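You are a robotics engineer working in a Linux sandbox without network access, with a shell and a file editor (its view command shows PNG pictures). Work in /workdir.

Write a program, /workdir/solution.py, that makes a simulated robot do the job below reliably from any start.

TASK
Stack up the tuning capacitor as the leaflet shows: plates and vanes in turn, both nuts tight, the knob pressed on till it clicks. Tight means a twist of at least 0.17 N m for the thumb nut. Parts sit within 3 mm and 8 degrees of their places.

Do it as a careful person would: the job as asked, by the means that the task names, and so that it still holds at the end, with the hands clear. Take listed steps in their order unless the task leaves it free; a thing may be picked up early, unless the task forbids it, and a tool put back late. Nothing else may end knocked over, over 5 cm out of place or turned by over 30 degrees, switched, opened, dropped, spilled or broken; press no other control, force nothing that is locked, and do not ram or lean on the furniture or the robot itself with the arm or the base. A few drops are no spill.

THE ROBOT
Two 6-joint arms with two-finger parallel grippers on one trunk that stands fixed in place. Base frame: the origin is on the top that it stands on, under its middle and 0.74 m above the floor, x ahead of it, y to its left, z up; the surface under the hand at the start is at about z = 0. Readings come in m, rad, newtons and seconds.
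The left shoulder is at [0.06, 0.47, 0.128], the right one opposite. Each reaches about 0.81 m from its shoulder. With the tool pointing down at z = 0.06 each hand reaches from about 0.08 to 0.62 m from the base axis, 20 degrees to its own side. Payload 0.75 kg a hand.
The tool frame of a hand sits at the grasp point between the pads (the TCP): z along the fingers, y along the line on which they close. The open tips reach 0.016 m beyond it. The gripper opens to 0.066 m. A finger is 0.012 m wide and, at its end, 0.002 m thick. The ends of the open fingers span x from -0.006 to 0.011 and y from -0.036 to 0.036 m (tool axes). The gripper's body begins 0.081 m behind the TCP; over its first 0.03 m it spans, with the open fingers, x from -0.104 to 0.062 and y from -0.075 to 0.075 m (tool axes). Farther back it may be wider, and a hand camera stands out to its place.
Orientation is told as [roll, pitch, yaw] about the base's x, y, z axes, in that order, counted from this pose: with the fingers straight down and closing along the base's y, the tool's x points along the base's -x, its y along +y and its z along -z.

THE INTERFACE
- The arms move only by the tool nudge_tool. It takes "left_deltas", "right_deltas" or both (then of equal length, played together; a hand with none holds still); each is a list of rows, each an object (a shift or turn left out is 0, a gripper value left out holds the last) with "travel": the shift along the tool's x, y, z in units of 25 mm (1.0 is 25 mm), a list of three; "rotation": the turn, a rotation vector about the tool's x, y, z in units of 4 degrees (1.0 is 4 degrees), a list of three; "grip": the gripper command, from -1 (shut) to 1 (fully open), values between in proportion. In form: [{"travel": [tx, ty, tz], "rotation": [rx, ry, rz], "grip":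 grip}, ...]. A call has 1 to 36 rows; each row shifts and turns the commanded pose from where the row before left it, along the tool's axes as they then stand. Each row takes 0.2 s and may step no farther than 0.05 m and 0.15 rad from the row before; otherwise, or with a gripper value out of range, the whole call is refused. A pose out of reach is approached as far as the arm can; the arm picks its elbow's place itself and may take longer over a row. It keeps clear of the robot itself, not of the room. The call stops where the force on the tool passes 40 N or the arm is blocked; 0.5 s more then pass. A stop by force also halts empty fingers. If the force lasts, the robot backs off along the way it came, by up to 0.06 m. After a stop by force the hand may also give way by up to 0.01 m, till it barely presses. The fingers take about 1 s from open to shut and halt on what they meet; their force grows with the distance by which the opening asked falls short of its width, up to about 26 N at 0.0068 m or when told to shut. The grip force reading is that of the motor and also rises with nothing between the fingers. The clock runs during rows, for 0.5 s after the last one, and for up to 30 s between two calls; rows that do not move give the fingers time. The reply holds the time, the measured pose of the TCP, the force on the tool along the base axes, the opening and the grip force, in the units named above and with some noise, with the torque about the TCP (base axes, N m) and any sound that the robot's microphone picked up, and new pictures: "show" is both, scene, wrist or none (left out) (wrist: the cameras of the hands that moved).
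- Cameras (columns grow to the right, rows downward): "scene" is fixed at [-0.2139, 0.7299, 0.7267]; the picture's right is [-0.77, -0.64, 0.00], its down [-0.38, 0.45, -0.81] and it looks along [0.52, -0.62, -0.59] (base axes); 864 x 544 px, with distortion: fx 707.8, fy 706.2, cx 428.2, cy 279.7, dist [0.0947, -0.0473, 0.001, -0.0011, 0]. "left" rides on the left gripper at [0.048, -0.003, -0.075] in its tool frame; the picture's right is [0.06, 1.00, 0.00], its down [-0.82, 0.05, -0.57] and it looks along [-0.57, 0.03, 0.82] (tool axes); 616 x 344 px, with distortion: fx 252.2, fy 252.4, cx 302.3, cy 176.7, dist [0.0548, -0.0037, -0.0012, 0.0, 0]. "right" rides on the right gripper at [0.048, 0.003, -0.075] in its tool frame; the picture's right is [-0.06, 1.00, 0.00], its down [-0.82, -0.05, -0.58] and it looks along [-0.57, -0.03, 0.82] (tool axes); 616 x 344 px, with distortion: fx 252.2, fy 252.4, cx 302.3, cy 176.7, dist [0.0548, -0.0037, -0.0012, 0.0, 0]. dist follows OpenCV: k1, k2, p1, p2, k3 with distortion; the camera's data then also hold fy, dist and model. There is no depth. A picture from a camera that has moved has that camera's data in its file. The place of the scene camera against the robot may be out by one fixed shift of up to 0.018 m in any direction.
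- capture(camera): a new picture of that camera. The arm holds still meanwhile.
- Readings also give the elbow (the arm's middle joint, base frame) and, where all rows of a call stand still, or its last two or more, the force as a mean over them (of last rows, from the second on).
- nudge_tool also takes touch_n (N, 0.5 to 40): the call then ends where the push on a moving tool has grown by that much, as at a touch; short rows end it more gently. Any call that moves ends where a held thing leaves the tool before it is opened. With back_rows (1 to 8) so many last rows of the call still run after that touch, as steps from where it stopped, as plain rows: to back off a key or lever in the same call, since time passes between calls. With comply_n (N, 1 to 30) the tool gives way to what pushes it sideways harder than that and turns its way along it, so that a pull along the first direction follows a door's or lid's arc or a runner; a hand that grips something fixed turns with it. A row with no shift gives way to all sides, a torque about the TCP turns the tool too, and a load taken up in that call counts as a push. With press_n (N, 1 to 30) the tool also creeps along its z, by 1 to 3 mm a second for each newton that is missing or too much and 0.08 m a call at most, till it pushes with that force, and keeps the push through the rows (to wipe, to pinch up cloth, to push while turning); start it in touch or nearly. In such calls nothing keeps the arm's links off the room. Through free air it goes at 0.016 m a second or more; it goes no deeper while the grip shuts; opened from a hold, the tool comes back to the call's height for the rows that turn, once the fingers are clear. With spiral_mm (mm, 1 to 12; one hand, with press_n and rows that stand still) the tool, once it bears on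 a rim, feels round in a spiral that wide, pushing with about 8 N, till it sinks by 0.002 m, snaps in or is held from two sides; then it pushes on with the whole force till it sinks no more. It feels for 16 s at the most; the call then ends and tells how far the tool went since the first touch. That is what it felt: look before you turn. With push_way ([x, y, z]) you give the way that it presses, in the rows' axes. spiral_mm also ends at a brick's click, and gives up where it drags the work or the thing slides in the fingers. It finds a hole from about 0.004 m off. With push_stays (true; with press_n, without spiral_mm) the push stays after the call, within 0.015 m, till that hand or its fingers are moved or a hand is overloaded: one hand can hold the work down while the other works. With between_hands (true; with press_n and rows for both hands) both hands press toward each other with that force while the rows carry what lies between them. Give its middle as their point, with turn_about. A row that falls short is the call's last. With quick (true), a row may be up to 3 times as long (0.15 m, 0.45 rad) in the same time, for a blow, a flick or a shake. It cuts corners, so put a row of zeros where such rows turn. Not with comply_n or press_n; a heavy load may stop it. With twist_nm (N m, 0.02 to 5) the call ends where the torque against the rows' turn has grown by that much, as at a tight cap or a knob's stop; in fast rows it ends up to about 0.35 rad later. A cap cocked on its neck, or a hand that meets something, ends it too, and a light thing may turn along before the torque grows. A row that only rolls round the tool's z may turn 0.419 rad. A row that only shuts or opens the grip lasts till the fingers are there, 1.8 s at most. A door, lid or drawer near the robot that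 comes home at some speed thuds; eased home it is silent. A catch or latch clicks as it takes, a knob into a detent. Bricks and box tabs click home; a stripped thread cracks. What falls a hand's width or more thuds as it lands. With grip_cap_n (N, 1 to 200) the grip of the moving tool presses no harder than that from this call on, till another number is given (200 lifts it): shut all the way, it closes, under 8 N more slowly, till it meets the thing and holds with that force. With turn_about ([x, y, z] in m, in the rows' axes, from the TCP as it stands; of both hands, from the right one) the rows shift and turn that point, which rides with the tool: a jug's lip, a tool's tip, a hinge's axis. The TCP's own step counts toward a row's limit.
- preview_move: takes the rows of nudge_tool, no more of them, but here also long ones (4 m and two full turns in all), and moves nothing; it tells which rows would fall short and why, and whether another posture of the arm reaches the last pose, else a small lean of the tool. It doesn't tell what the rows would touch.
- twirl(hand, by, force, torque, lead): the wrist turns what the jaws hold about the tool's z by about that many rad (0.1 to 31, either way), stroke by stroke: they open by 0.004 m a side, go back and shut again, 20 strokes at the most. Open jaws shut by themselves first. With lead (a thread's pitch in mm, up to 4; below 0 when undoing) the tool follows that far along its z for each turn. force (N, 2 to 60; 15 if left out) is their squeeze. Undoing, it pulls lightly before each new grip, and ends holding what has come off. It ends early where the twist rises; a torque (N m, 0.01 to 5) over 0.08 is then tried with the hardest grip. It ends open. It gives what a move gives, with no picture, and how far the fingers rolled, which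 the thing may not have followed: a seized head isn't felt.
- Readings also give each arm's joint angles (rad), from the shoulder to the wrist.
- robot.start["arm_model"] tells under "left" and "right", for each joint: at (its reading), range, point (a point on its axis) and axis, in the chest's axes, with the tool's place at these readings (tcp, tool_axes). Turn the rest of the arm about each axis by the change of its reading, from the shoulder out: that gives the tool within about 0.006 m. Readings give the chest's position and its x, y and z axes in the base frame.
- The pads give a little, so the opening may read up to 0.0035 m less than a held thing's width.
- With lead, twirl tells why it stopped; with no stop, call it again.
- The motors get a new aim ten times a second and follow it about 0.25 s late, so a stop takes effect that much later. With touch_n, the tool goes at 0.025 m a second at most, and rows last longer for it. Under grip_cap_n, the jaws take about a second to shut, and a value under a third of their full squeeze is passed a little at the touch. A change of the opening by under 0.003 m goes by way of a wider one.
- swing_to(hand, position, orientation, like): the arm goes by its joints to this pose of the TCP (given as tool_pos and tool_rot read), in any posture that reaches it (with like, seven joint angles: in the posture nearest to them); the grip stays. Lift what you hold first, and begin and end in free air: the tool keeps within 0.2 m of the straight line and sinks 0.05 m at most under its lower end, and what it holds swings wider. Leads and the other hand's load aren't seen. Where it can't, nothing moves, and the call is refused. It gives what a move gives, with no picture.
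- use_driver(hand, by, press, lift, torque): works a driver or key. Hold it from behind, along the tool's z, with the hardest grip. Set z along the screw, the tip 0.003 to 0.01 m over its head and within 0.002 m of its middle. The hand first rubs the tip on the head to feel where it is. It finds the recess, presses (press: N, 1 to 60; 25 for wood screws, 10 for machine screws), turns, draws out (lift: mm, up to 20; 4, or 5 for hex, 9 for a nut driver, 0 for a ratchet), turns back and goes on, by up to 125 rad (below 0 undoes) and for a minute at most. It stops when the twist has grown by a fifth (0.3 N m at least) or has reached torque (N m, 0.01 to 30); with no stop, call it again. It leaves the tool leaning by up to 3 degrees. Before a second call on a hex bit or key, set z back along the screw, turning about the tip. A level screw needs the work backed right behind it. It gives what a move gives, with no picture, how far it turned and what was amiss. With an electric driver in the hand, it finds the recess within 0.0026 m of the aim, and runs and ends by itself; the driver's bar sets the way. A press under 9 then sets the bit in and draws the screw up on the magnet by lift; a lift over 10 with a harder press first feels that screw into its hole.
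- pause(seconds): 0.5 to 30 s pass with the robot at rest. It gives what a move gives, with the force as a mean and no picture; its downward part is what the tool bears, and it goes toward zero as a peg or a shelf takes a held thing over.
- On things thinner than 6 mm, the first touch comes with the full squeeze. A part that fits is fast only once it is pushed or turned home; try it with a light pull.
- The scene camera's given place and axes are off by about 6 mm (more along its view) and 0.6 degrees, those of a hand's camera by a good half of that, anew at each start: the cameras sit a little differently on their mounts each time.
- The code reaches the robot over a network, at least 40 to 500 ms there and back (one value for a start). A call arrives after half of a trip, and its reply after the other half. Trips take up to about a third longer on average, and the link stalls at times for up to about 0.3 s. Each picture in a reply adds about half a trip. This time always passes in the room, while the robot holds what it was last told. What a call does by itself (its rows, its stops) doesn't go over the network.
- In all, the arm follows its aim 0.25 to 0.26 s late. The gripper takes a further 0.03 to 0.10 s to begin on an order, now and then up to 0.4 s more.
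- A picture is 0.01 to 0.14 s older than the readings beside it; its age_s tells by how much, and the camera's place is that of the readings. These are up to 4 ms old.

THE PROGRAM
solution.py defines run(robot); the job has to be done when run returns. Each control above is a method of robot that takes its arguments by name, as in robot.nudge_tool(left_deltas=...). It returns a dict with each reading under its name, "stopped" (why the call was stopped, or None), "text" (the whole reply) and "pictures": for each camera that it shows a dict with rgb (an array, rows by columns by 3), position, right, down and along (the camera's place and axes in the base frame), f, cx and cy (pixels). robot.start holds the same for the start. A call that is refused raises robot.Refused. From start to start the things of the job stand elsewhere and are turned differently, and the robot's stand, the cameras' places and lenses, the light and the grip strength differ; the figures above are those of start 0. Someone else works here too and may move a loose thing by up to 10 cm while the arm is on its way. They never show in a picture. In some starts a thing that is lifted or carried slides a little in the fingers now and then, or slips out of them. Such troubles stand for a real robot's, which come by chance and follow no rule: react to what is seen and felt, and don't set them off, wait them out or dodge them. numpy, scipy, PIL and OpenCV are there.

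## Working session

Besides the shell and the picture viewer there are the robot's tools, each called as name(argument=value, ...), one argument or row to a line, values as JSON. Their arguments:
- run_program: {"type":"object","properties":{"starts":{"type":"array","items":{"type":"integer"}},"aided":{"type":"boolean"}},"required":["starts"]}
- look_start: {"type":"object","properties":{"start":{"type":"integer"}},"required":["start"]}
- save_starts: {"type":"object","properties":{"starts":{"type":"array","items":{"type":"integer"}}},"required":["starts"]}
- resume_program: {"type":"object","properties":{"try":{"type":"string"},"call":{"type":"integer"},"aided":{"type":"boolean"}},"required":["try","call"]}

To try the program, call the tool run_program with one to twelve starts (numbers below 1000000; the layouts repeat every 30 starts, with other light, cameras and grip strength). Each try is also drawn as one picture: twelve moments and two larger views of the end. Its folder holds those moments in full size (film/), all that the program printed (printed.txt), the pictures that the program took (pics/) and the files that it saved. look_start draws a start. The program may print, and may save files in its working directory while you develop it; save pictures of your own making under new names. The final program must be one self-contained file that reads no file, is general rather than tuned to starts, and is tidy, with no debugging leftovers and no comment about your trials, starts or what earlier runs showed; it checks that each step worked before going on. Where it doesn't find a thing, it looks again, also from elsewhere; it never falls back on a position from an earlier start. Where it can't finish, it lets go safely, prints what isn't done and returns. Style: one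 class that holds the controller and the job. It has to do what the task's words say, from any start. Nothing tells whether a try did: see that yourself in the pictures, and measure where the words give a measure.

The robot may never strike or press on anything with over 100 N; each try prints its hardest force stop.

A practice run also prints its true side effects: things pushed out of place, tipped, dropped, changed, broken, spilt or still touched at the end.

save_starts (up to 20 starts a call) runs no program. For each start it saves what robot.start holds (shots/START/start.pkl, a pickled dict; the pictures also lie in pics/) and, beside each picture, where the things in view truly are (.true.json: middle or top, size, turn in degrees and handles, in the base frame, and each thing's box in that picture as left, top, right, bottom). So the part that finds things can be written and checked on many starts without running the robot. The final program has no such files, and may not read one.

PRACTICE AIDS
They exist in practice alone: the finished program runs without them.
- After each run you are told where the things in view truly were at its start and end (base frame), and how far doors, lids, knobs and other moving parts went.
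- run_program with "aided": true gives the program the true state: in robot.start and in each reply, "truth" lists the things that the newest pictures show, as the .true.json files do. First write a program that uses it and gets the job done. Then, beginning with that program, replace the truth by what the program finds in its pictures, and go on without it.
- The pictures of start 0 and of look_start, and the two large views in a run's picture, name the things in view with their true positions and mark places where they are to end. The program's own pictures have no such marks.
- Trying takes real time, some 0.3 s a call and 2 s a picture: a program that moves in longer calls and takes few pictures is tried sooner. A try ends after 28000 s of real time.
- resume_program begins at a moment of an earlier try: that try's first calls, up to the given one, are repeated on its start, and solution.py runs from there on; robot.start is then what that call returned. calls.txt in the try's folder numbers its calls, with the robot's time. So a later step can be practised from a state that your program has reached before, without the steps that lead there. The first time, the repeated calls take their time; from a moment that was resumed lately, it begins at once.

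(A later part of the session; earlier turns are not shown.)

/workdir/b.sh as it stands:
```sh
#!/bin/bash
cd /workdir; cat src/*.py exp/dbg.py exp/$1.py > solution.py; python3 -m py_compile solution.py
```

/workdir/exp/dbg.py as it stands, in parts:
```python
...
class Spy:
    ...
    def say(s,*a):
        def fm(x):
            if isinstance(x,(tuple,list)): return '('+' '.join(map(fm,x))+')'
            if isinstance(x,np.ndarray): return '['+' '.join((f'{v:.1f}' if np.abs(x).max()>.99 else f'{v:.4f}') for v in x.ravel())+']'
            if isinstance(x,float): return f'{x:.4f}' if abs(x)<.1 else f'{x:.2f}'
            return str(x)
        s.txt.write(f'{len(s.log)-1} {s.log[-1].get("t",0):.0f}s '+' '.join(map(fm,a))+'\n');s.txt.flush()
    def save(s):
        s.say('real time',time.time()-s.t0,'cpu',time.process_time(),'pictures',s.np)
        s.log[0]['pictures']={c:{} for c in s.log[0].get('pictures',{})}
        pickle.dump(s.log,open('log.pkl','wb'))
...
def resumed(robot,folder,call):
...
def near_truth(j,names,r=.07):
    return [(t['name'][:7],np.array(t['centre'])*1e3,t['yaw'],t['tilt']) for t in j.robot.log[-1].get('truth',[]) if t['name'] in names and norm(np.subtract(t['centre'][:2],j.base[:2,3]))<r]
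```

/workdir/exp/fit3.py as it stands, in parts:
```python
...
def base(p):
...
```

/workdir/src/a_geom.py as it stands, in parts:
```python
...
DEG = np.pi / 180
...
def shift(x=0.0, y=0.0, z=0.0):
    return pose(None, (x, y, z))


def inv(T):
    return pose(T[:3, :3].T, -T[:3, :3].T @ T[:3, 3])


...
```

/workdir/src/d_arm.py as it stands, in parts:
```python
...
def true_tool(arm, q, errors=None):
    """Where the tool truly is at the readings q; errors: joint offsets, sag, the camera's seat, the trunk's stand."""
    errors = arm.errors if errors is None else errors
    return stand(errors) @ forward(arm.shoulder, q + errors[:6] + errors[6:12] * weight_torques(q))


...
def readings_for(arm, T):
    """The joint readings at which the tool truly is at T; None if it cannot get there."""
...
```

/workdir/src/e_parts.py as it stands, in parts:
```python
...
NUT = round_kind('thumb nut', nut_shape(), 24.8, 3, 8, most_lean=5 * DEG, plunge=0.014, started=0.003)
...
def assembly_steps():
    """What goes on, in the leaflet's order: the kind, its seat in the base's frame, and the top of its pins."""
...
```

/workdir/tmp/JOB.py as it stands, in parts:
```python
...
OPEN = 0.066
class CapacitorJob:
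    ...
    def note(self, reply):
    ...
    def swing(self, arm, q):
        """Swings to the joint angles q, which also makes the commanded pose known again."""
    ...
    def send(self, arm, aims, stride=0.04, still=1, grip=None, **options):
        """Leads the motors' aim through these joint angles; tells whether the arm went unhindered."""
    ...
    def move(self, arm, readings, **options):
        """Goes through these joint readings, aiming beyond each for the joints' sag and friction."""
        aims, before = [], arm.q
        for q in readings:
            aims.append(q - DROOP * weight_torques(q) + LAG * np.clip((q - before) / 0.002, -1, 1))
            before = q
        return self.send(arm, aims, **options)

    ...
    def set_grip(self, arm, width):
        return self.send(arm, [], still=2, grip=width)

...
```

```bash
cd /workdir && cat runs/018_start9/trace.txt | grep -v settle | cut -c1-200 | sed 's/stopped in row/row/; s/(right hand): the torque grew by the amount asked; the commanded pose is now the measured one/TQ/'
```

```text
6 807s grip q5 0.183 [1.5 -0.3 21.8] 0.0240 (-66.00) (1.40 0.40 4.10) 0.0200
7 817s STOPPED row 25 TQ
7 817s tw 0.04 step 0.04 q5 1.150 [1.1 0.4 21.6] 0.0240 (-119.00) (-1.00 -0.50 -2.10) -0.12
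12 828s grip q5 0.185 [2.1 -0.5 23.8] 0.0241 (-119.00) (0.60 -0.30 4.70) 0.0200
13 832s STOPPED row 7 TQ
13 832s tw 0.07 step 0.04 q5 0.416 [2.0 -0.4 23.8] 0.0243 (-132.00) (-0.20 -1.30 -2.40) -0.10
19 844s grip q5 0.177 [1.4 -0.6 23.1] 0.0238 (-132.00) (0.20 -0.20 5.10) 0.0000
20 848s STOPPED row 10 TQ
20 848s tw 0.1 step 0.04 q5 0.543 [0.5 -0.2 22.4] 0.0240 (-138.00) (-0.10 -1.30 -2.80) -0.0700
25 858s grip q5 0.177 [1.6 -0.6 22.7] 0.0238 (-138.00) (0.90 -1.60 5.20) 0.11
26 865s tw 0.13 step 0.04 q5 0.769 [1.1 -0.2 22.4] 0.0241 (-140.00) (0.50 -0.80 -0.20) 0.17
32 877s grip q5 0.177 [0.7 -0.7 21.4] 0.0239 (-140.00) (-0.50 -1.00 1.80) 0.0000
33 884s tw 0.16 step 0.04 q5 0.766 [1.8 -0.1 20.8] 0.0240 (-142.00) (1.80 -0.30 2.40) 0.15
39 897s grip q5 0.186 [1.7 -0.6 21.6] 0.0240 (-142.00) (0.60 -1.50 2.80) 0.0600
40 903s tw 0.19 step 0.04 q5 0.768 [2.0 -0.2 19.7] 0.0240 (-143.00) (1.30 -0.40 5.10) 0.16
46 916s grip q5 0.176 [1.4 -0.5 22.3] 0.0237 (-143.00) (1.50 1.50 4.80) 0.0100
47 922s tw 0.22 step 0.04 q5 0.774 [1.6 -0.2 21.6] 0.0241 (-144.00) (2.40 0.80 5.60) 0.10
52 933s grip q5 0.183 [2.4 -0.7 23.5] 0.0235 (-144.00) (1.10 1.60 5.20) 0.0000
53 934s tw 0.16 step 0.4 q5 0.966 [1.6 -0.0 22.8] 0.0238 (-144.00) (0.80 -0.80 1.60) 0.13
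60 949s grip q5 0.175 [0.5 -0.7 22.0] 0.0237 (-144.00) (0.20 1.40 5.90) 0.0100
61 951s tw 0.19 step 0.4 q5 0.967 [-1.3 0.0 21.2] 0.0238 (-145.00) (-0.30 -1.10 0.90) 0.12
68 966s grip q5 0.184 [1.3 -0.6 22.0] 0.0237 (-145.00) (0.20 -0.90 2.60) 0.0600
69 967s tw 0.22 step 0.4 q5 0.967 [2.6 0.1 21.4] 0.0243 (-145.00) (1.60 -1.80 3.50) 0.14
78 988s grip q5 0.176 [2.9 -0.7 22.4] 0.0240 (-145.00) (0.30 0.70 2.70) -0.0100
79 989s tw 0.25 step 0.4 q5 0.964 [2.7 -0.0 21.9] 0.0241 (-145.00) (1.60 -0.50 3.00) 0.16
89 1012s grip q5 0.179 [0.2 -0.6 19.8] 0.0239 (-145.00) (0.50 -1.20 3.30) 0.0000
90 1014s tw 0.22 step 0.2 q5 0.972 [-1.1 -0.1 18.7] 0.0239 (-145.00) (0.10 -0.70 2.30) 0.18
96 1027s grip q5 0.175 [2.6 -0.6 23.0] 0.0240 (-145.00) (0.60 0.50 3.10) -0.0100
97 1030s tw 0.25 step 0.2 q5 0.969 [2.8 0.0 21.6] 0.0239 (-146.00) (1.70 -0.10 3.60) 0.18
104 1061s TEXT t: 1061.1 | stops so far: 1, the hardest at 42 N | fingers rolled: 3.002 | strokes: 3
105 1062s twirl q5 1.079 [0.8 -0.3 20.0] 0.0376 (-147.00) (-0.40 -4.60 -0.30) 0.0400
106 1083s TEXT t: 1083.2 | stops so far: 1, the hardest at 42 N | fingers rolled: 3.002 | strokes: 3
107 1084s twirl q5 1.961 [1.2 -0.6 18.0] 0.0380 (-171.00) (1.30 3.20 -0.20) 0.0400
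112 1095s grip q5 0.181 [1.8 -0.7 21.5] 0.0238 (-171.00) (1.60 1.70 5.00) 0.0200
113 1098s STOPPED row 4 TQ
113 1098s undo 0.05 q5 0.068 [1.0 -0.7 21.4] 0.0238 (-171.00) (-0.20 -0.50 -3.40) 0.17
122 1116s grip q5 0.177 [0.3 -0.6 20.9] 0.0238 (-171.00) (-0.20 -1.20 3.30) 0.0200
123 1120s STOPPED row 9 TQ
123 1120s undo 0.1 q5 -0.111 [1.2 -0.7 20.1] 0.0237 (-171.00) (-0.60 -1.50 -2.30) 0.15
133 1142s grip q5 0.175 [1.2 -0.7 20.5] 0.0237 (-171.00) (1.50 -1.00 3.10) 0.0400
134 1146s undo 0.15 q5 -0.206 [0.6 -0.9 19.5] 0.0242 (-171.00) (-0.50 1.10 2.40) -0.17
141 1161s grip q5 0.183 [2.2 -0.6 21.8] 0.0240 (-171.00) (1.40 -0.40 3.60) 0.0200
142 1166s undo 0.2 q5 -0.200 [2.4 -0.6 20.5] 0.0237 (-170.00) (-0.60 0.90 3.60) -0.15
142 1166s real time 844.68 cpu 2.95 pictures 19
```

```bash
cd /workdir
cat > exp/e10.py <<'E'
def roll(j,arm,to,grip,step=.4,**o):
    n=int(np.ceil(abs(to-arm.aim[5])/step))
    rows=([{'grip':float(2*grip/OPEN-1)}] if grip is not None else [])+[{'rotation':[0,0,(to-arm.aim[5])/n/(4*DEG)]}]*n
    j.note(j.robot.nudge_tool(**{arm.hand+'_deltas':rows},**o));arm.aim=arm.q.copy() if j.reply['stopped'] else np.r_[arm.aim[:5],to]
    return not j.reply['stopped']
def run(robot):
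    import traceback
    spy,j=resumed(robot,'012_start9',246);steps=assembly_steps();j.stack=steps[:10];arm=j.arms[1];arm.load=None;h='right';N=['thumb nut']
    seat=shift(.0005,.0003)@j.base@steps[10].seat
    def log(w): j.say(w,'q5 %.3f'%arm.q[5],(inv(true_tool(arm,arm.q))@seat)[:3,3]*1e3,round(arm.width,4),[t[2] for t in near_truth(j,N)],j.reply[h+'_force'],j.reply[h+'_wrist_torque'][2])
    def centre(x,z,w=.036,grip=0):
        j.set_grip(arm,w)
        q=min([q for q in (readings_for(arm,seat@shift(z=z-.0203)@g.T@shift(-x)) for g in NUT.grips) if q is not None],key=lambda q:abs(q[5]))
        j.move(arm,[q],stride=.02)
        if grip is not None: j.set_grip(arm,grip)
    def strokes(w,n,d=.3,**o):
        log(w)
        for k in range(n): roll(j,arm,arm.aim[5]+d,None,step=.15,show='wrist' if k==n-1 or o else 'none',**o);log('  ')
    try:
        j.set_grip(arm,.034);j.swing(arm,arm.q)
        centre(.002,.022);strokes('plain',3,.8)
        centre(.002,.027);strokes('shallow',3)
        centre(.002,.018);strokes('deep',4)
        centre(.002,.015);strokes('deeper',4)
        for f in (15,28):
            centre(.002,.036,grip=.017);j.send(arm,[],still=10,press_n=f,show='wrist');strokes(f'top {f}',3,press_n=f);j.set_grip(arm,.017);j.note(j.robot.nudge_tool(right_deltas=[{'travel':[0,0,-.6]}]*3));j.swing(arm,arm.q)
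    except Exception: j.say(traceback.format_exc())
    finally: spy.save()
E
./b.sh e10
```

```text
(no output)
```

resume_program(
  try="016_start9",
  call=281,
  aided=true,
)

```text
start 9: the program ran to its end; ended at 883 s after 48 calls; force stops 0; side effects: none; picture: runs/019_start9/film.png
truly, at the start (base frame, m): capacitor base middle [0.182, -0.044, 0.051], turned 89.0 degrees; notched plate middle [0.299, 0.35, 0.022], turned 0.0 degrees; notched plate middle [0.376, 0.448, 0.011], turned 80.0 degrees; notched plate middle [0.45, 0.226, 0.021], turned 133.0 degrees; notched plate middle [0.193, 0.33, 0.006], turned -94.0 degrees; ceramic end plate middle [0.181, 0.198, 0.004], turned -92.0 degrees; brass vane middle [0.267, -0.281, 0.015], turned -119.0 degrees; brass vane middle [0.471, -0.337, 0.015], turned 22.0 degrees; brass vane middle [0.468, -0.082, 0.006], turned -77.0 degrees; brass vane middle [0.363, -0.284, 0.015], turned 179.0 degrees; red collar middle [0.36, 0.003, 0.005], turned 37.0 degrees; thumb nut middle [0.448, 0.071, 0.007], turned 86.0 degrees; thumb nut middle [0.174, -0.394, 0.007], turned -157.0 degrees; fluted black knob middle [0.37, -0.388, 0.019], turned -162.0 degrees; yellow test lead middle [0.369, 0.471, 0.003]; red test lead middle [0.369, 0.58, 0.003]
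truly, at the end (base frame, m): capacitor base middle [0.182, -0.044, 0.051], turned 89.0 degrees; notched plate middle [0.169, -0.044, 0.029], turned 89.0 degrees; notched plate middle [0.169, -0.044, 0.041], turned 89.0 degrees; notched plate middle [0.169, -0.043, 0.053], turned 89.0 degrees; notched plate middle [0.169, -0.043, 0.065], turned 89.0 degrees; ceramic end plate middle [0.181, -0.045, 0.075], turned 89.0 degrees; brass vane middle [0.194, -0.03, 0.065], turned 90.0 degrees; red collar middle [0.195, -0.044, 0.084], turned 4.0 degrees; thumb nut middle [0.448, 0.071, 0.007], turned 86.0 degrees; thumb nut middle [0.168, -0.092, 0.085], turned 120.0 degrees; fluted black knob middle [0.371, -0.388, 0.019], turned -162.0 degrees; vane board middle [0.359, -0.278, 0.005], turned -93.0 degrees; yellow plug middle [0.246, 0.443, 0.007], turned -90.0 degrees; yellow test lead middle [0.369, 0.471, 0.003]; yellow plug middle [0.246, 0.498, 0.007], turned -90.0 degrees; red plug middle [0.256, 0.553, 0.007], turned -90.0 degrees
```

```bash
cd /workdir && cat runs/019_start9/trace.txt | grep -v settle | cut -c1-200 | sed 's/stopped in row/row/; s/(right hand): the torque grew by the amount asked; the commanded pose is now the measured one/TQ/'
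```

```text
5 805s plain q5 0.176 [1.6 -0.6 21.9] 0.0242 (-65.00) (-1.10 -2.40 -0.50) -0.0400
6 807s    q5 0.963 [1.9 0.1 21.5] 0.0242 (-108.00) (0.70 -2.40 -0.40) 0.0800
7 809s    q5 1.753 [4.5 0.7 21.7] 0.0238 (-133.00) (-0.30 -7.60 3.10) 0.26
8 811s    q5 2.563 [-1.1 0.9 21.6] 0.0238 (-140.00) (-0.70 -3.30 0.30) 0.13
11 820s shallow q5 0.175 [1.8 -0.4 27.0] 0.0240 (-140.00) (-1.80 0.70 -1.20) 0.0300
12 822s    q5 0.459 [3.0 -0.5 27.2] 0.0238 (-140.00) (1.20 2.00 -0.40) 0.14
13 823s    q5 0.764 [3.6 -0.2 27.5] 0.0241 (-140.00) (1.60 1.60 0.0000) 0.15
14 824s    q5 1.064 [4.3 -0.1 27.6] 0.0236 (-141.00) (0.50 3.50 -0.40) 0.12
17 831s deep q5 0.174 [1.3 -0.5 17.7] 0.0236 (-141.00) (0.20 -1.60 5.20) -0.0800
18 832s    q5 0.462 [0.7 -0.4 17.7] 0.0238 (-153.00) (0.0000 -3.90 4.10) 0.15
19 833s    q5 0.761 [0.6 -0.2 17.7] 0.0238 (-169.00) (1.80 -4.30 5.40) 0.17
20 835s    q5 1.061 [0.1 0.1 17.8] 0.0239 (176.00) (-0.70 -3.80 10.30) 0.17
21 836s    q5 1.358 [-0.2 0.5 17.8] 0.0238 (161.00) (-0.50 -3.50 5.60) 0.20
24 843s deeper q5 0.175 [2.3 -0.6 17.7] 0.0237 (164.00) (-0.60 -0.30 8.80) -0.0200
25 844s    q5 0.460 [4.7 -0.5 17.6] 0.0239 (160.00) (0.30 0.70 6.60) 0.14
26 845s    q5 0.760 [5.5 -0.1 17.7] 0.0238 (147.00) (0.10 -0.90 5.30) 0.20
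27 847s    q5 1.056 [5.9 -0.0 17.6] 0.0239 (133.00) (1.20 -4.10 10.40) 0.27
28 848s    q5 1.366 [5.5 0.2 17.5] 0.0239 (119.00) (0.50 -7.10 11.60) 0.30
32 858s top 15 q5 0.171 [7.5 -1.3 30.5] 0.0167 (120.00) (-1.70 -5.70 17.20) -0.0600
33 859s    q5 0.461 [10.0 -2.1 30.8] 0.0166 (120.00) (1.30 -2.10 14.10) 0.0800
34 861s    q5 0.759 [12.1 -3.2 30.4] 0.0171 (120.00) (2.50 -3.00 13.80) 0.16
35 862s    q5 1.057 [13.4 -5.5 30.5] 0.0170 (120.00) (3.90 -2.50 15.40) 0.17
42 875s top 28 q5 0.177 [2.0 0.3 30.4] 0.0166 (120.00) (-2.90 -9.80 26.70) 0.0200
43 876s    q5 0.460 [5.5 0.7 30.5] 0.0174 (120.00) (-1.40 -7.70 27.00) 0.11
44 878s    q5 0.763 [8.9 -0.1 30.5] 0.0179 (120.00) (1.40 -5.40 22.70) 0.13
45 879s    q5 1.055 [11.7 -1.4 30.4] 0.0187 (120.00) (2.00 -6.70 29.70) 0.25
48 883s real time 321.31 cpu 1.42 pictures 12
```

```bash
cd /workdir
python3 - <<'E'
s=open('/workdir/exp/e10.py').read()
a=s.index("        centre(.002,.022)");b=s.index("    except Exception")
s=s[:a]+"""        centre(.002,.022);strokes('plain',1,1.2)
        for tw,step in ((.12,.05),(.17,.05),(.22,.1),(.22,.1),(.27,.1),(.27,.1),(.32,.1),(.38,.1),(.45,.1),(.6,.1)):
            centre(.002,.0165);j.swing(arm,arm.q) if 0 else None;log(f'grip {tw}');roll(j,arm,arm.aim[5]+1.3,None,step=step,twist_nm=tw,show='wrist');log('   ')
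"""+s[b:]
open('/workdir/exp/e10.py','w').write(s)
E
./b.sh e10
```

```text
(no output)
```

resume_program(
  try="016_start9",
  call=281,
  aided=true,
)

```text
start 9: the program ran to its end; ended at 931 s after 46 calls; force stops 0; side effects: tc nut is still touched; picture: runs/020_start9/film.png
truly, at the start (base frame, m): capacitor base middle [0.182, -0.044, 0.051], turned 89.0 degrees; notched plate middle [0.299, 0.35, 0.022], turned 0.0 degrees; notched plate middle [0.376, 0.448, 0.011], turned 80.0 degrees; notched plate middle [0.45, 0.226, 0.021], turned 133.0 degrees; notched plate middle [0.193, 0.33, 0.006], turned -94.0 degrees; ceramic end plate middle [0.181, 0.198, 0.004], turned -92.0 degrees; brass vane middle [0.267, -0.281, 0.015], turned -119.0 degrees; brass vane middle [0.471, -0.337, 0.015], turned 22.0 degrees; brass vane middle [0.468, -0.082, 0.006], turned -77.0 degrees; brass vane middle [0.363, -0.284, 0.015], turned 179.0 degrees; red collar middle [0.36, 0.003, 0.005], turned 37.0 degrees; thumb nut middle [0.448, 0.071, 0.007], turned 86.0 degrees; thumb nut middle [0.174, -0.394, 0.007], turned -157.0 degrees; fluted black knob middle [0.37, -0.388, 0.019], turned -162.0 degrees; yellow test lead middle [0.369, 0.471, 0.003]; red test lead middle [0.369, 0.58, 0.003]
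truly, at the end (base frame, m): capacitor base middle [0.182, -0.044, 0.051], turned 89.0 degrees; notched plate middle [0.169, -0.044, 0.029], turned 89.0 degrees; notched plate middle [0.169, -0.044, 0.041], turned 89.0 degrees; notched plate middle [0.169, -0.044, 0.053], turned 89.0 degrees; notched plate middle [0.169, -0.044, 0.065], turned 89.0 degrees; ceramic end plate middle [0.181, -0.045, 0.075], turned 89.0 degrees; brass vane middle [0.194, -0.03, 0.065], turned 90.0 degrees; red collar middle [0.195, -0.044, 0.084], turned 6.0 degrees; thumb nut middle [0.448, 0.071, 0.007], turned 86.0 degrees; thumb nut middle [0.168, -0.092, 0.085], turned -155.0 degrees; fluted black knob middle [0.371, -0.388, 0.019], turned -162.0 degrees; vane board middle [0.359, -0.278, 0.005], turned -93.0 degrees; yellow plug middle [0.246, 0.443, 0.007], turned -90.0 degrees; yellow test lead middle [0.369, 0.471, 0.003]; yellow plug middle [0.246, 0.498, 0.007], turned -90.0 degrees; red plug middle [0.256, 0.553, 0.007], turned -90.0 degrees
```

```bash
cd /workdir && cat runs/020_start9/trace.txt | grep -v settle | cut -c1-200 | sed 's/stopped in row/row/; s/(right hand): the torque grew by the amount asked; the commanded pose is now the measured one/TQ/'
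```

```text
5 805s plain q5 0.174 [1.8 -0.6 21.9] 0.0240 (-66.00) (-1.50 -0.90 0.20) -0.0200
6 808s    q5 1.360 [3.1 0.4 21.6] 0.0243 (-126.00) (-0.40 -5.00 -0.30) 0.18
9 814s grip 0.12 q5 0.169 [2.8 -0.5 17.8] 0.0238 (-126.00) (0.20 0.60 8.10) -0.0900
10 818s STOPPED row 8 TQ
10 818s     q5 0.459 [2.7 -0.5 17.8] 0.0238 (-142.00) (-0.80 -0.80 -2.70) -0.12
13 823s grip 0.17 q5 0.166 [3.4 -0.6 18.0] 0.0238 (-142.00) (0.0000 2.00 -0.10) -0.0200
14 833s     q5 1.457 [6.5 0.0 17.4] 0.0241 (-152.00) (2.60 -3.30 -0.20) 0.20
17 840s grip 0.22 q5 0.168 [3.0 -0.4 19.6] 0.0242 (-152.00) (-1.30 -1.30 -0.50) -0.0600
18 845s     q5 1.458 [8.5 0.4 19.7] 0.0242 (-152.00) (0.50 -6.40 4.10) 0.24
21 852s grip 0.22 q5 0.167 [2.6 -0.4 20.0] 0.0240 (-152.00) (-0.10 -0.60 0.40) -0.0400
22 859s     q5 1.449 [3.1 0.4 19.6] 0.0241 (-153.00) (1.80 -3.20 3.30) 0.19
25 866s grip 0.27 q5 0.168 [3.2 -0.6 19.8] 0.0241 (-153.00) (-0.60 0.10 -0.20) -0.0900
26 872s     q5 1.449 [6.8 0.4 19.9] 0.0240 (-153.00) (2.00 -3.80 2.30) 0.24
29 879s grip 0.27 q5 0.165 [1.7 -0.5 20.2] 0.0242 (-153.00) (0.10 -2.10 0.10) -0.0700
30 884s     q5 1.450 [3.7 0.3 19.7] 0.0236 (-154.00) (1.30 -3.40 4.50) 0.21
33 891s grip 0.32 q5 0.173 [2.7 -0.5 19.8] 0.0241 (-154.00) (-0.20 0.20 0.50) -0.0700
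34 897s     q5 1.448 [6.2 0.2 19.8] 0.0235 (-154.00) (2.00 -2.80 2.40) 0.23
37 904s grip 0.38 q5 0.169 [2.7 -0.5 20.3] 0.0238 (-154.00) (-0.60 -2.00 -0.40) -0.0700
38 908s     q5 1.453 [5.8 0.0 20.2] 0.0235 (-155.00) (1.40 -9.00 0.80) 0.23
41 915s grip 0.45 q5 0.163 [4.3 -0.5 20.8] 0.0239 (-155.00) (-1.10 0.70 2.00) -0.0700
42 920s     q5 1.453 [8.0 0.3 19.7] 0.0241 (-155.00) (0.90 -5.60 3.70) 0.23
45 927s grip 0.6 q5 0.164 [3.1 -0.6 19.7] 0.0239 (-155.00) (0.30 -1.00 0.30) -0.0800
46 930s     q5 1.452 [4.6 0.3 19.7] 0.0237 (-155.00) (0.70 -2.80 2.70) 0.26
46 930s real time 346.71 cpu 1.50 pictures 11
```

```bash
cd /workdir && cat > tmp/t1.py <<'E'
exec(open('tmp/v.py').read())
F=sorted(glob.glob('runs/019_start9/pics/*_right.png'));print(F)
ims=[cv2.resize(cv2.imread(f)[60:240,190:430],None,fx=2.6,fy=2.6,interpolation=cv2.INTER_CUBIC) for f in (F[1],F[4],F[5],F[6])]
cv2.imwrite('tmp/m1.png',np.vstack([np.hstack(ims[:2]),np.hstack(ims[2:])]))
E
rm -f tmp/m1.png; python3 tmp/t1.py
```

```text
['runs/019_start9/pics/331_right.png', 'runs/019_start9/pics/339_right.png', 'runs/019_start9/pics/345_right.png', 'runs/019_start9/pics/352_right.png', 'runs/019_start9/pics/360_right.png', 'runs/019_start9/pics/364_right.png', 'runs/019_start9/pics/365_right.png', 'runs/019_start9/pics/366_right.png', 'runs/019_start9/pics/367_right.png', 'runs/019_start9/pics/374_right.png', 'runs/019_start9/pics/375_right.png', 'runs/019_start9/pics/376_right.png', 'runs/019_start9/pics/377_right.png']
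```

View /workdir/tmp/m1.png

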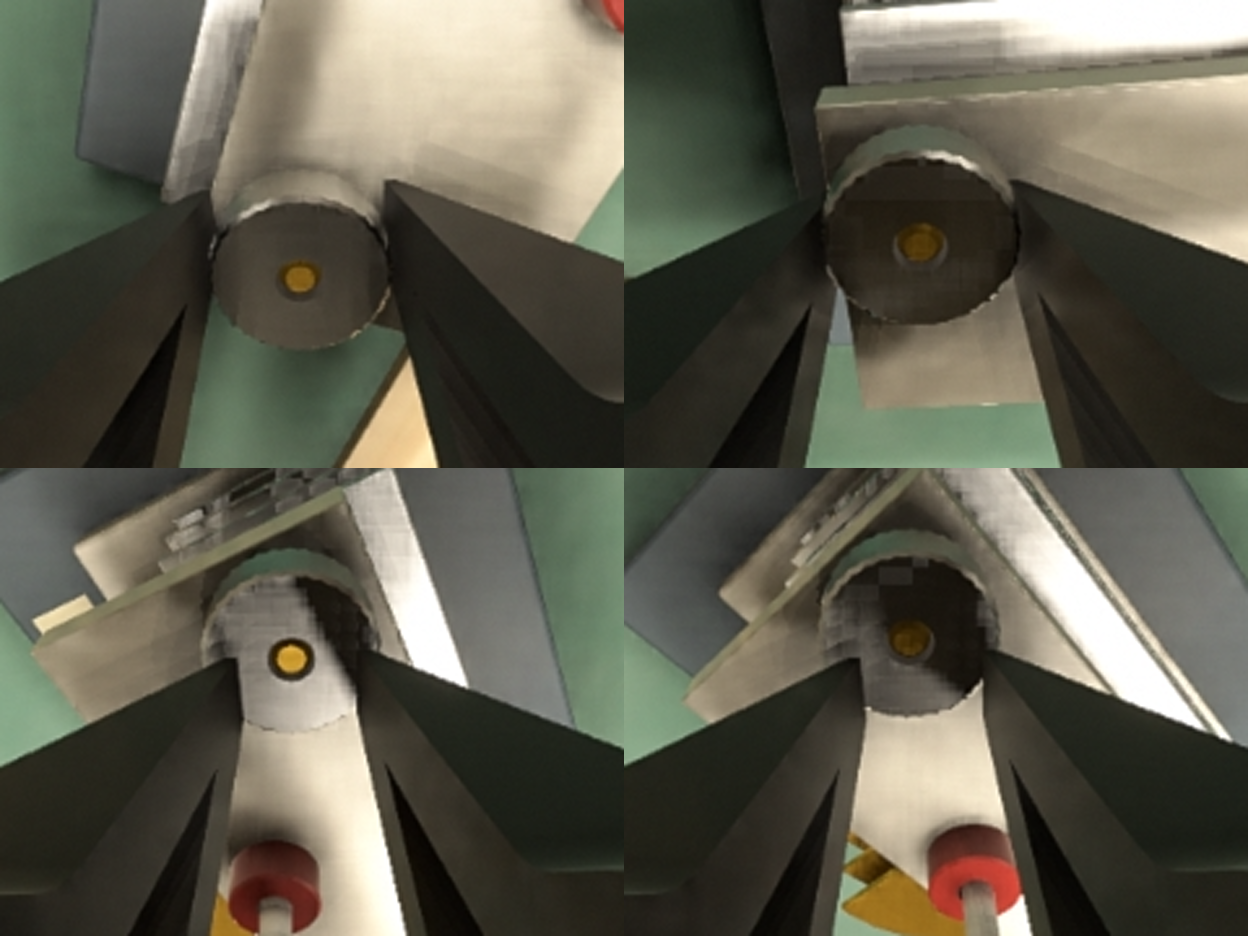

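```bash
cd /workdir && python3 - <<'E'
s=open('/workdir/exp/e10.py').read()
a=s.index("        centre(.002,.022)");b=s.index("    except Exception")
s=s[:a]+"""        centre(.002,.022);strokes('plain',1,1.2)
        def down(f):
            centre(.002,.021,w=.031,grip=None);j.send(arm,[],still=8,press_n=f);log('down')
        down(5)
        for tw in (.03,.06): roll(j,arm,arm.aim[5]+.5,None,step=.1,twist_nm=tw,press_n=5);log(f'open {tw}')
        for tw,f in ((.12,5),(.17,5),(.22,5),(.27,5),(.27,10),(.33,10),(.45,10)):
            j.swing(arm,arm.q);down(f);j.set_grip(arm,0);log(f'grip {tw}');roll(j,arm,arm.aim[5]+1.3,None,step=.12,twist_nm=tw,press_n=f,show='wrist');log('   ')
"""+s[b:]
open('/workdir/exp/e10.py','w').write(s)
E
./b.sh e10
```

```text
(no output)
```

resume_program(
  try="016_start9",
  call=281,
  aided=true,
)

```text
start 9: the program ran to its end; ended at 918 s after 53 calls; force stops 0; side effects: tc end is still touched; picture: runs/021_start9/film.png
truly, at the start (base frame, m): capacitor base middle [0.182, -0.044, 0.051], turned 89.0 degrees; notched plate middle [0.299, 0.35, 0.022], turned 0.0 degrees; notched plate middle [0.376, 0.448, 0.011], turned 80.0 degrees; notched plate middle [0.45, 0.226, 0.021], turned 133.0 degrees; notched plate middle [0.193, 0.33, 0.006], turned -94.0 degrees; ceramic end plate middle [0.181, 0.198, 0.004], turned -92.0 degrees; brass vane middle [0.267, -0.281, 0.015], turned -119.0 degrees; brass vane middle [0.471, -0.337, 0.015], turned 22.0 degrees; brass vane middle [0.468, -0.082, 0.006], turned -77.0 degrees; brass vane middle [0.363, -0.284, 0.015], turned 179.0 degrees; red collar middle [0.36, 0.003, 0.005], turned 37.0 degrees; thumb nut middle [0.448, 0.071, 0.007],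 turned 86.0 degrees; thumb nut middle [0.174, -0.394, 0.007], turned -157.0 degrees; fluted black knob middle [0.37, -0.388, 0.019], turned -162.0 degrees; yellow test lead middle [0.369, 0.471, 0.003]; red test lead middle [0.369, 0.58, 0.003]
truly, at the end (base frame, m): capacitor base middle [0.182, -0.044, 0.051], turned 89.0 degrees; notched plate middle [0.168, -0.043, 0.029], turned 89.0 degrees; notched plate middle [0.169, -0.043, 0.041], turned 89.0 degrees; notched plate middle [0.169, -0.043, 0.053], turned 89.0 degrees; notched plate middle [0.169, -0.044, 0.065], turned 89.0 degrees; ceramic end plate middle [0.181, -0.045, 0.075], turned 89.0 degrees; brass vane middle [0.194, -0.03, 0.065], turned 89.0 degrees; red collar middle [0.194, -0.044, 0.084], turned 1.0 degrees; thumb nut middle [0.448, 0.071, 0.007], turned 86.0 degrees; thumb nut middle [0.167, -0.092, 0.085], turned 64.0 degrees; fluted black knob middle [0.371, -0.388, 0.019], turned -162.0 degrees; vane board middle [0.359, -0.278, 0.005], turned -93.0 degrees; yellow plug middle [0.246, 0.443, 0.007], turned -90.0 degrees; yellow test lead middle [0.369, 0.471, 0.003]; yellow plug middle [0.246, 0.498, 0.007], turned -90.0 degrees; red plug middle [0.256, 0.553, 0.007], turned -90.0 degrees
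```

```bash
cd /workdir && cat runs/021_start9/trace.txt | grep -v settle | cut -c1-200 | sed 's/stopped in row/row/; s/(right hand): the torque grew by the amount asked; the commanded pose is now the measured one/TQ/'
```

```text
5 805s plain q5 0.176 [1.6 -0.6 21.9] 0.0242 (-65.00) (-1.10 -2.30 -0.50) -0.0200
6 808s    q5 1.359 [3.1 0.4 21.5] 0.0241 (-125.00) (0.70 -5.60 -0.40) 0.14
9 815s down q5 0.179 [2.7 0.1 17.7] 0.0310 (-125.00) (1.50 0.60 4.20) -0.0700
10 817s STOPPED row 3 TQ
10 817s open 0.03 q5 0.268 [2.7 -0.0 17.7] 0.0308 (-125.00) (-0.80 -1.80 0.10) -0.0400
11 819s open 0.06 q5 0.756 [9.1 -0.3 17.7] 0.0312 (-125.00) (3.50 -1.30 4.60) 0.16
15 826s down q5 0.174 [8.2 -0.7 17.7] 0.0310 (-125.00) (-0.20 -2.20 14.20) -0.14
16 828s grip 0.12 q5 0.173 [8.7 -0.6 17.8] 0.0238 (-125.00) (-0.20 -3.00 14.70) -0.0300
17 830s STOPPED row 5 TQ
17 830s     q5 0.569 [9.4 -0.4 17.8] 0.0238 (-144.00) (-0.20 -0.60 -3.10) -0.13
21 837s down q5 0.176 [6.5 -0.9 17.7] 0.0311 (-144.00) (0.0000 0.0000 7.30) -0.10
22 839s grip 0.17 q5 0.174 [6.2 -0.5 17.8] 0.0235 (-143.00) (1.00 -2.50 6.30) -0.0800
23 843s STOPPED row 9 TQ
23 843s     q5 1.140 [7.7 0.3 17.7] 0.0238 (170.00) (-1.00 -0.70 -3.40) -0.13
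27 851s down q5 0.180 [7.2 -1.0 17.6] 0.0307 (170.00) (-1.10 -2.70 14.20) -0.13
28 852s grip 0.22 q5 0.174 [7.8 -0.5 17.8] 0.0238 (170.00) (-0.40 -3.10 14.60) -0.0500
29 858s STOPPED row 11 (right hand): the held thing left the tool; the commanded pose is now the measured one
29 858s     q5 1.444 [22.8 -1.8 17.3] 0.0001 (152.00) (0.50 0.20 1.10) -0.0700
33 867s down q5 0.176 [4.5 -0.7 17.6] 0.0309 (152.00) (0.30 -0.20 5.60) -0.0300
34 869s grip 0.27 q5 0.176 [4.4 -0.7 17.6] 0.0240 (153.00) (-0.30 -1.10 4.30) -0.0500
35 873s     q5 1.458 [1.3 0.3 17.8] 0.0238 (103.00) (-0.50 -5.40 8.00) 0.20
39 882s down q5 0.178 [7.6 -1.1 17.5] 0.0309 (105.00) (-1.20 -4.10 13.20) -0.10
40 884s grip 0.27 q5 0.176 [7.9 -0.7 17.5] 0.0240 (105.00) (0.0000 -2.40 12.10) -0.0600
41 888s STOPPED row 11 (right hand): the held thing left the tool; the commanded pose is now the measured one
41 888s     q5 1.288 [23.0 -2.6 16.9] 0.0000 (108.00) (-0.30 0.60 1.50) -0.0600
45 897s down q5 0.177 [4.1 -0.8 17.4] 0.0314 (110.00) (-0.90 -5.80 9.30) -0.0700
46 898s grip 0.33 q5 0.177 [4.4 -0.9 17.4] 0.0238 (110.00) (-1.00 -5.50 7.50) -0.0300
47 903s     q5 1.457 [2.6 0.3 17.7] 0.0235 (68.00) (-0.90 -9.60 10.30) 0.26
51 912s down q5 0.173 [8.2 -0.7 17.2] 0.0309 (69.00) (-1.30 -4.00 13.40) -0.10
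52 913s grip 0.45 q5 0.172 [8.4 -0.8 17.2] 0.0241 (70.00) (-1.40 -3.90 11.40) -0.0300
53 918s STOPPED row 11 (right hand): the held thing left the tool; the commanded pose is now the measured one
53 918s     q5 1.224 [22.9 -2.7 16.6] 0.0000 (64.00) (-0.50 1.00 1.60) -0.0200
53 918s real time 543.39 cpu 1.40 pictures 8
```

```bash
cd /workdir
grep -n "=====\|SEAT\|plunged\|STOP\|real" runs/012_start22/trace.txt | tail -32 | cut -c1-150;  grep -n "=====\|real" runs/012_start27/trace.txt | tail -5 | cut -c1-150
```

```text
22:34 144s ===== 0 plate 0
36:46 177s plunged [-1.3 -0.2 -11.2 -1.3 -0.1 -11.1] 0.0201 (-1.10 -0.10 0.40)
39:50 188s SEAT plate 0.73 254 [0.6 -0.1 -1.3 13.4 -21.8 -1.5] (0.73 0.71 0.55 0.43 0.46 0.44 0.42 0.27 0.20 0.11 0.0800 0.0600 0.0800 0.0700 0.0500 0
41:50 188s ===== 1 vane 0
55:62 217s plunged [1.6 -0.1 -10.7] 0.0018 (2.40 -0.80 1.50)
59:67 227s SEAT vane 0.76 168 [-0.1 0.2 -1.4 -5.0 5.3 -1.8] (0.76 0.76 0.51 0.46 0.48 0.46 0.41 0.37 0.34 0.27 0.20 0.19 0.23 0.24 0.21 0.18 0.18 0.15
61:67 227s ===== 2 plate 0
71:79 259s ===== 2 plate 1
85:91 291s plunged [-0.5 -0.3 -6.2 -0.6 -0.0 -11.4] 0.0666 (-0.50 0.80 0.90)
91:101 314s plunged [0.4 -2.5 -1.3 0.4 -2.2 -1.6] 0.0093 (-1.10 -3.80 12.70)
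97:106 324s plunged [-0.1 -0.5 -6.6 -0.2 -0.4 -10.4] 0.0585 (-0.60 -0.20 1.10)
100:110 333s SEAT plate 0.77 253 [0.1 0.0 0.7 3.0 -2.8 7.1] (0.77 0.77 0.61 0.54 0.50 0.35 0.29 0.24 0.17 0.13 0.15 0.14 0.11 0.11 0.14 0.13 0.11 0.09
102:110 333s ===== 3 vane 0
118:124 370s plunged [2.0 -1.0 -12.8] 0.0101 (-0.40 -2.80 0.60)
122:129 379s SEAT vane 0.77 161 [0.1 0.6 -1.5 5.6 13.9 8.4] (0.77 0.76 0.75 0.41 0.26 0.27 0.19 0.17 0.14 0.13 0.13 0.11 0.11 0.0800 0.0700 0.0800 0.0
124:129 379s ===== 4 plate 0
140:142 421s plunged [-1.0 -0.4 -10.3 -1.0 -0.4 -9.7] 0.0211 (-0.70 0.0000 1.30)
143:146 431s SEAT plate 0.79 255 [-0.1 0.0 -0.8 7.6 -3.1 -7.0] (0.79 0.78 0.50 0.41 0.26 0.17 0.10 0.10 0.10 0.11 0.12 0.0900 0.0900 0.10 0.10 0.0900 
145:146 431s ===== 5 vane 0
153:155 452s ===== 5 vane 1
167:169 489s plunged [1.6 -0.0 -6.6] 0.0018 (1.00 1.30 2.50)
177:188 526s SEAT vane 0.70 144 [-0.3 0.6 0.2 -15.9 28.6 7.8] (0.67 0.66 0.70 0.42 0.49 0.47 0.45 0.38 0.33 0.30 0.26 0.26 0.24 0.23 0.16 0.18 0.17 0.
179:188 526s ===== 6 plate 0
193:200 558s plunged [-0.6 -0.3 -10.9 -0.6 -0.3 -10.2] 0.0242 (0.30 -0.40 1.00)
196:204 567s SEAT plate 0.83 255 [0.4 0.2 -0.4 5.0 2.8 -8.0] (0.83 0.82 0.55 0.50 0.23 0.17 0.13 0.12 0.12 0.12 0.0900 0.12 0.13)
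198:204 567s ===== 7 vane 0
206:223 609s ===== 7 vane 1
214:241 646s ===== 7 vane 2
224:260 692s ===== 7 vane 3
229:261 698s ===== 7 vane 4
233:265 707s real time 907.55 cpu 37.00 pictures 85
204:193 506s ===== 6 plate 1
212:212 539s ===== 6 plate 2
220:230 579s ===== 6 plate 3
228:248 621s ===== 6 plate 4
236:267 664s real time 810.05 cpu 36.70 pictures 82
```

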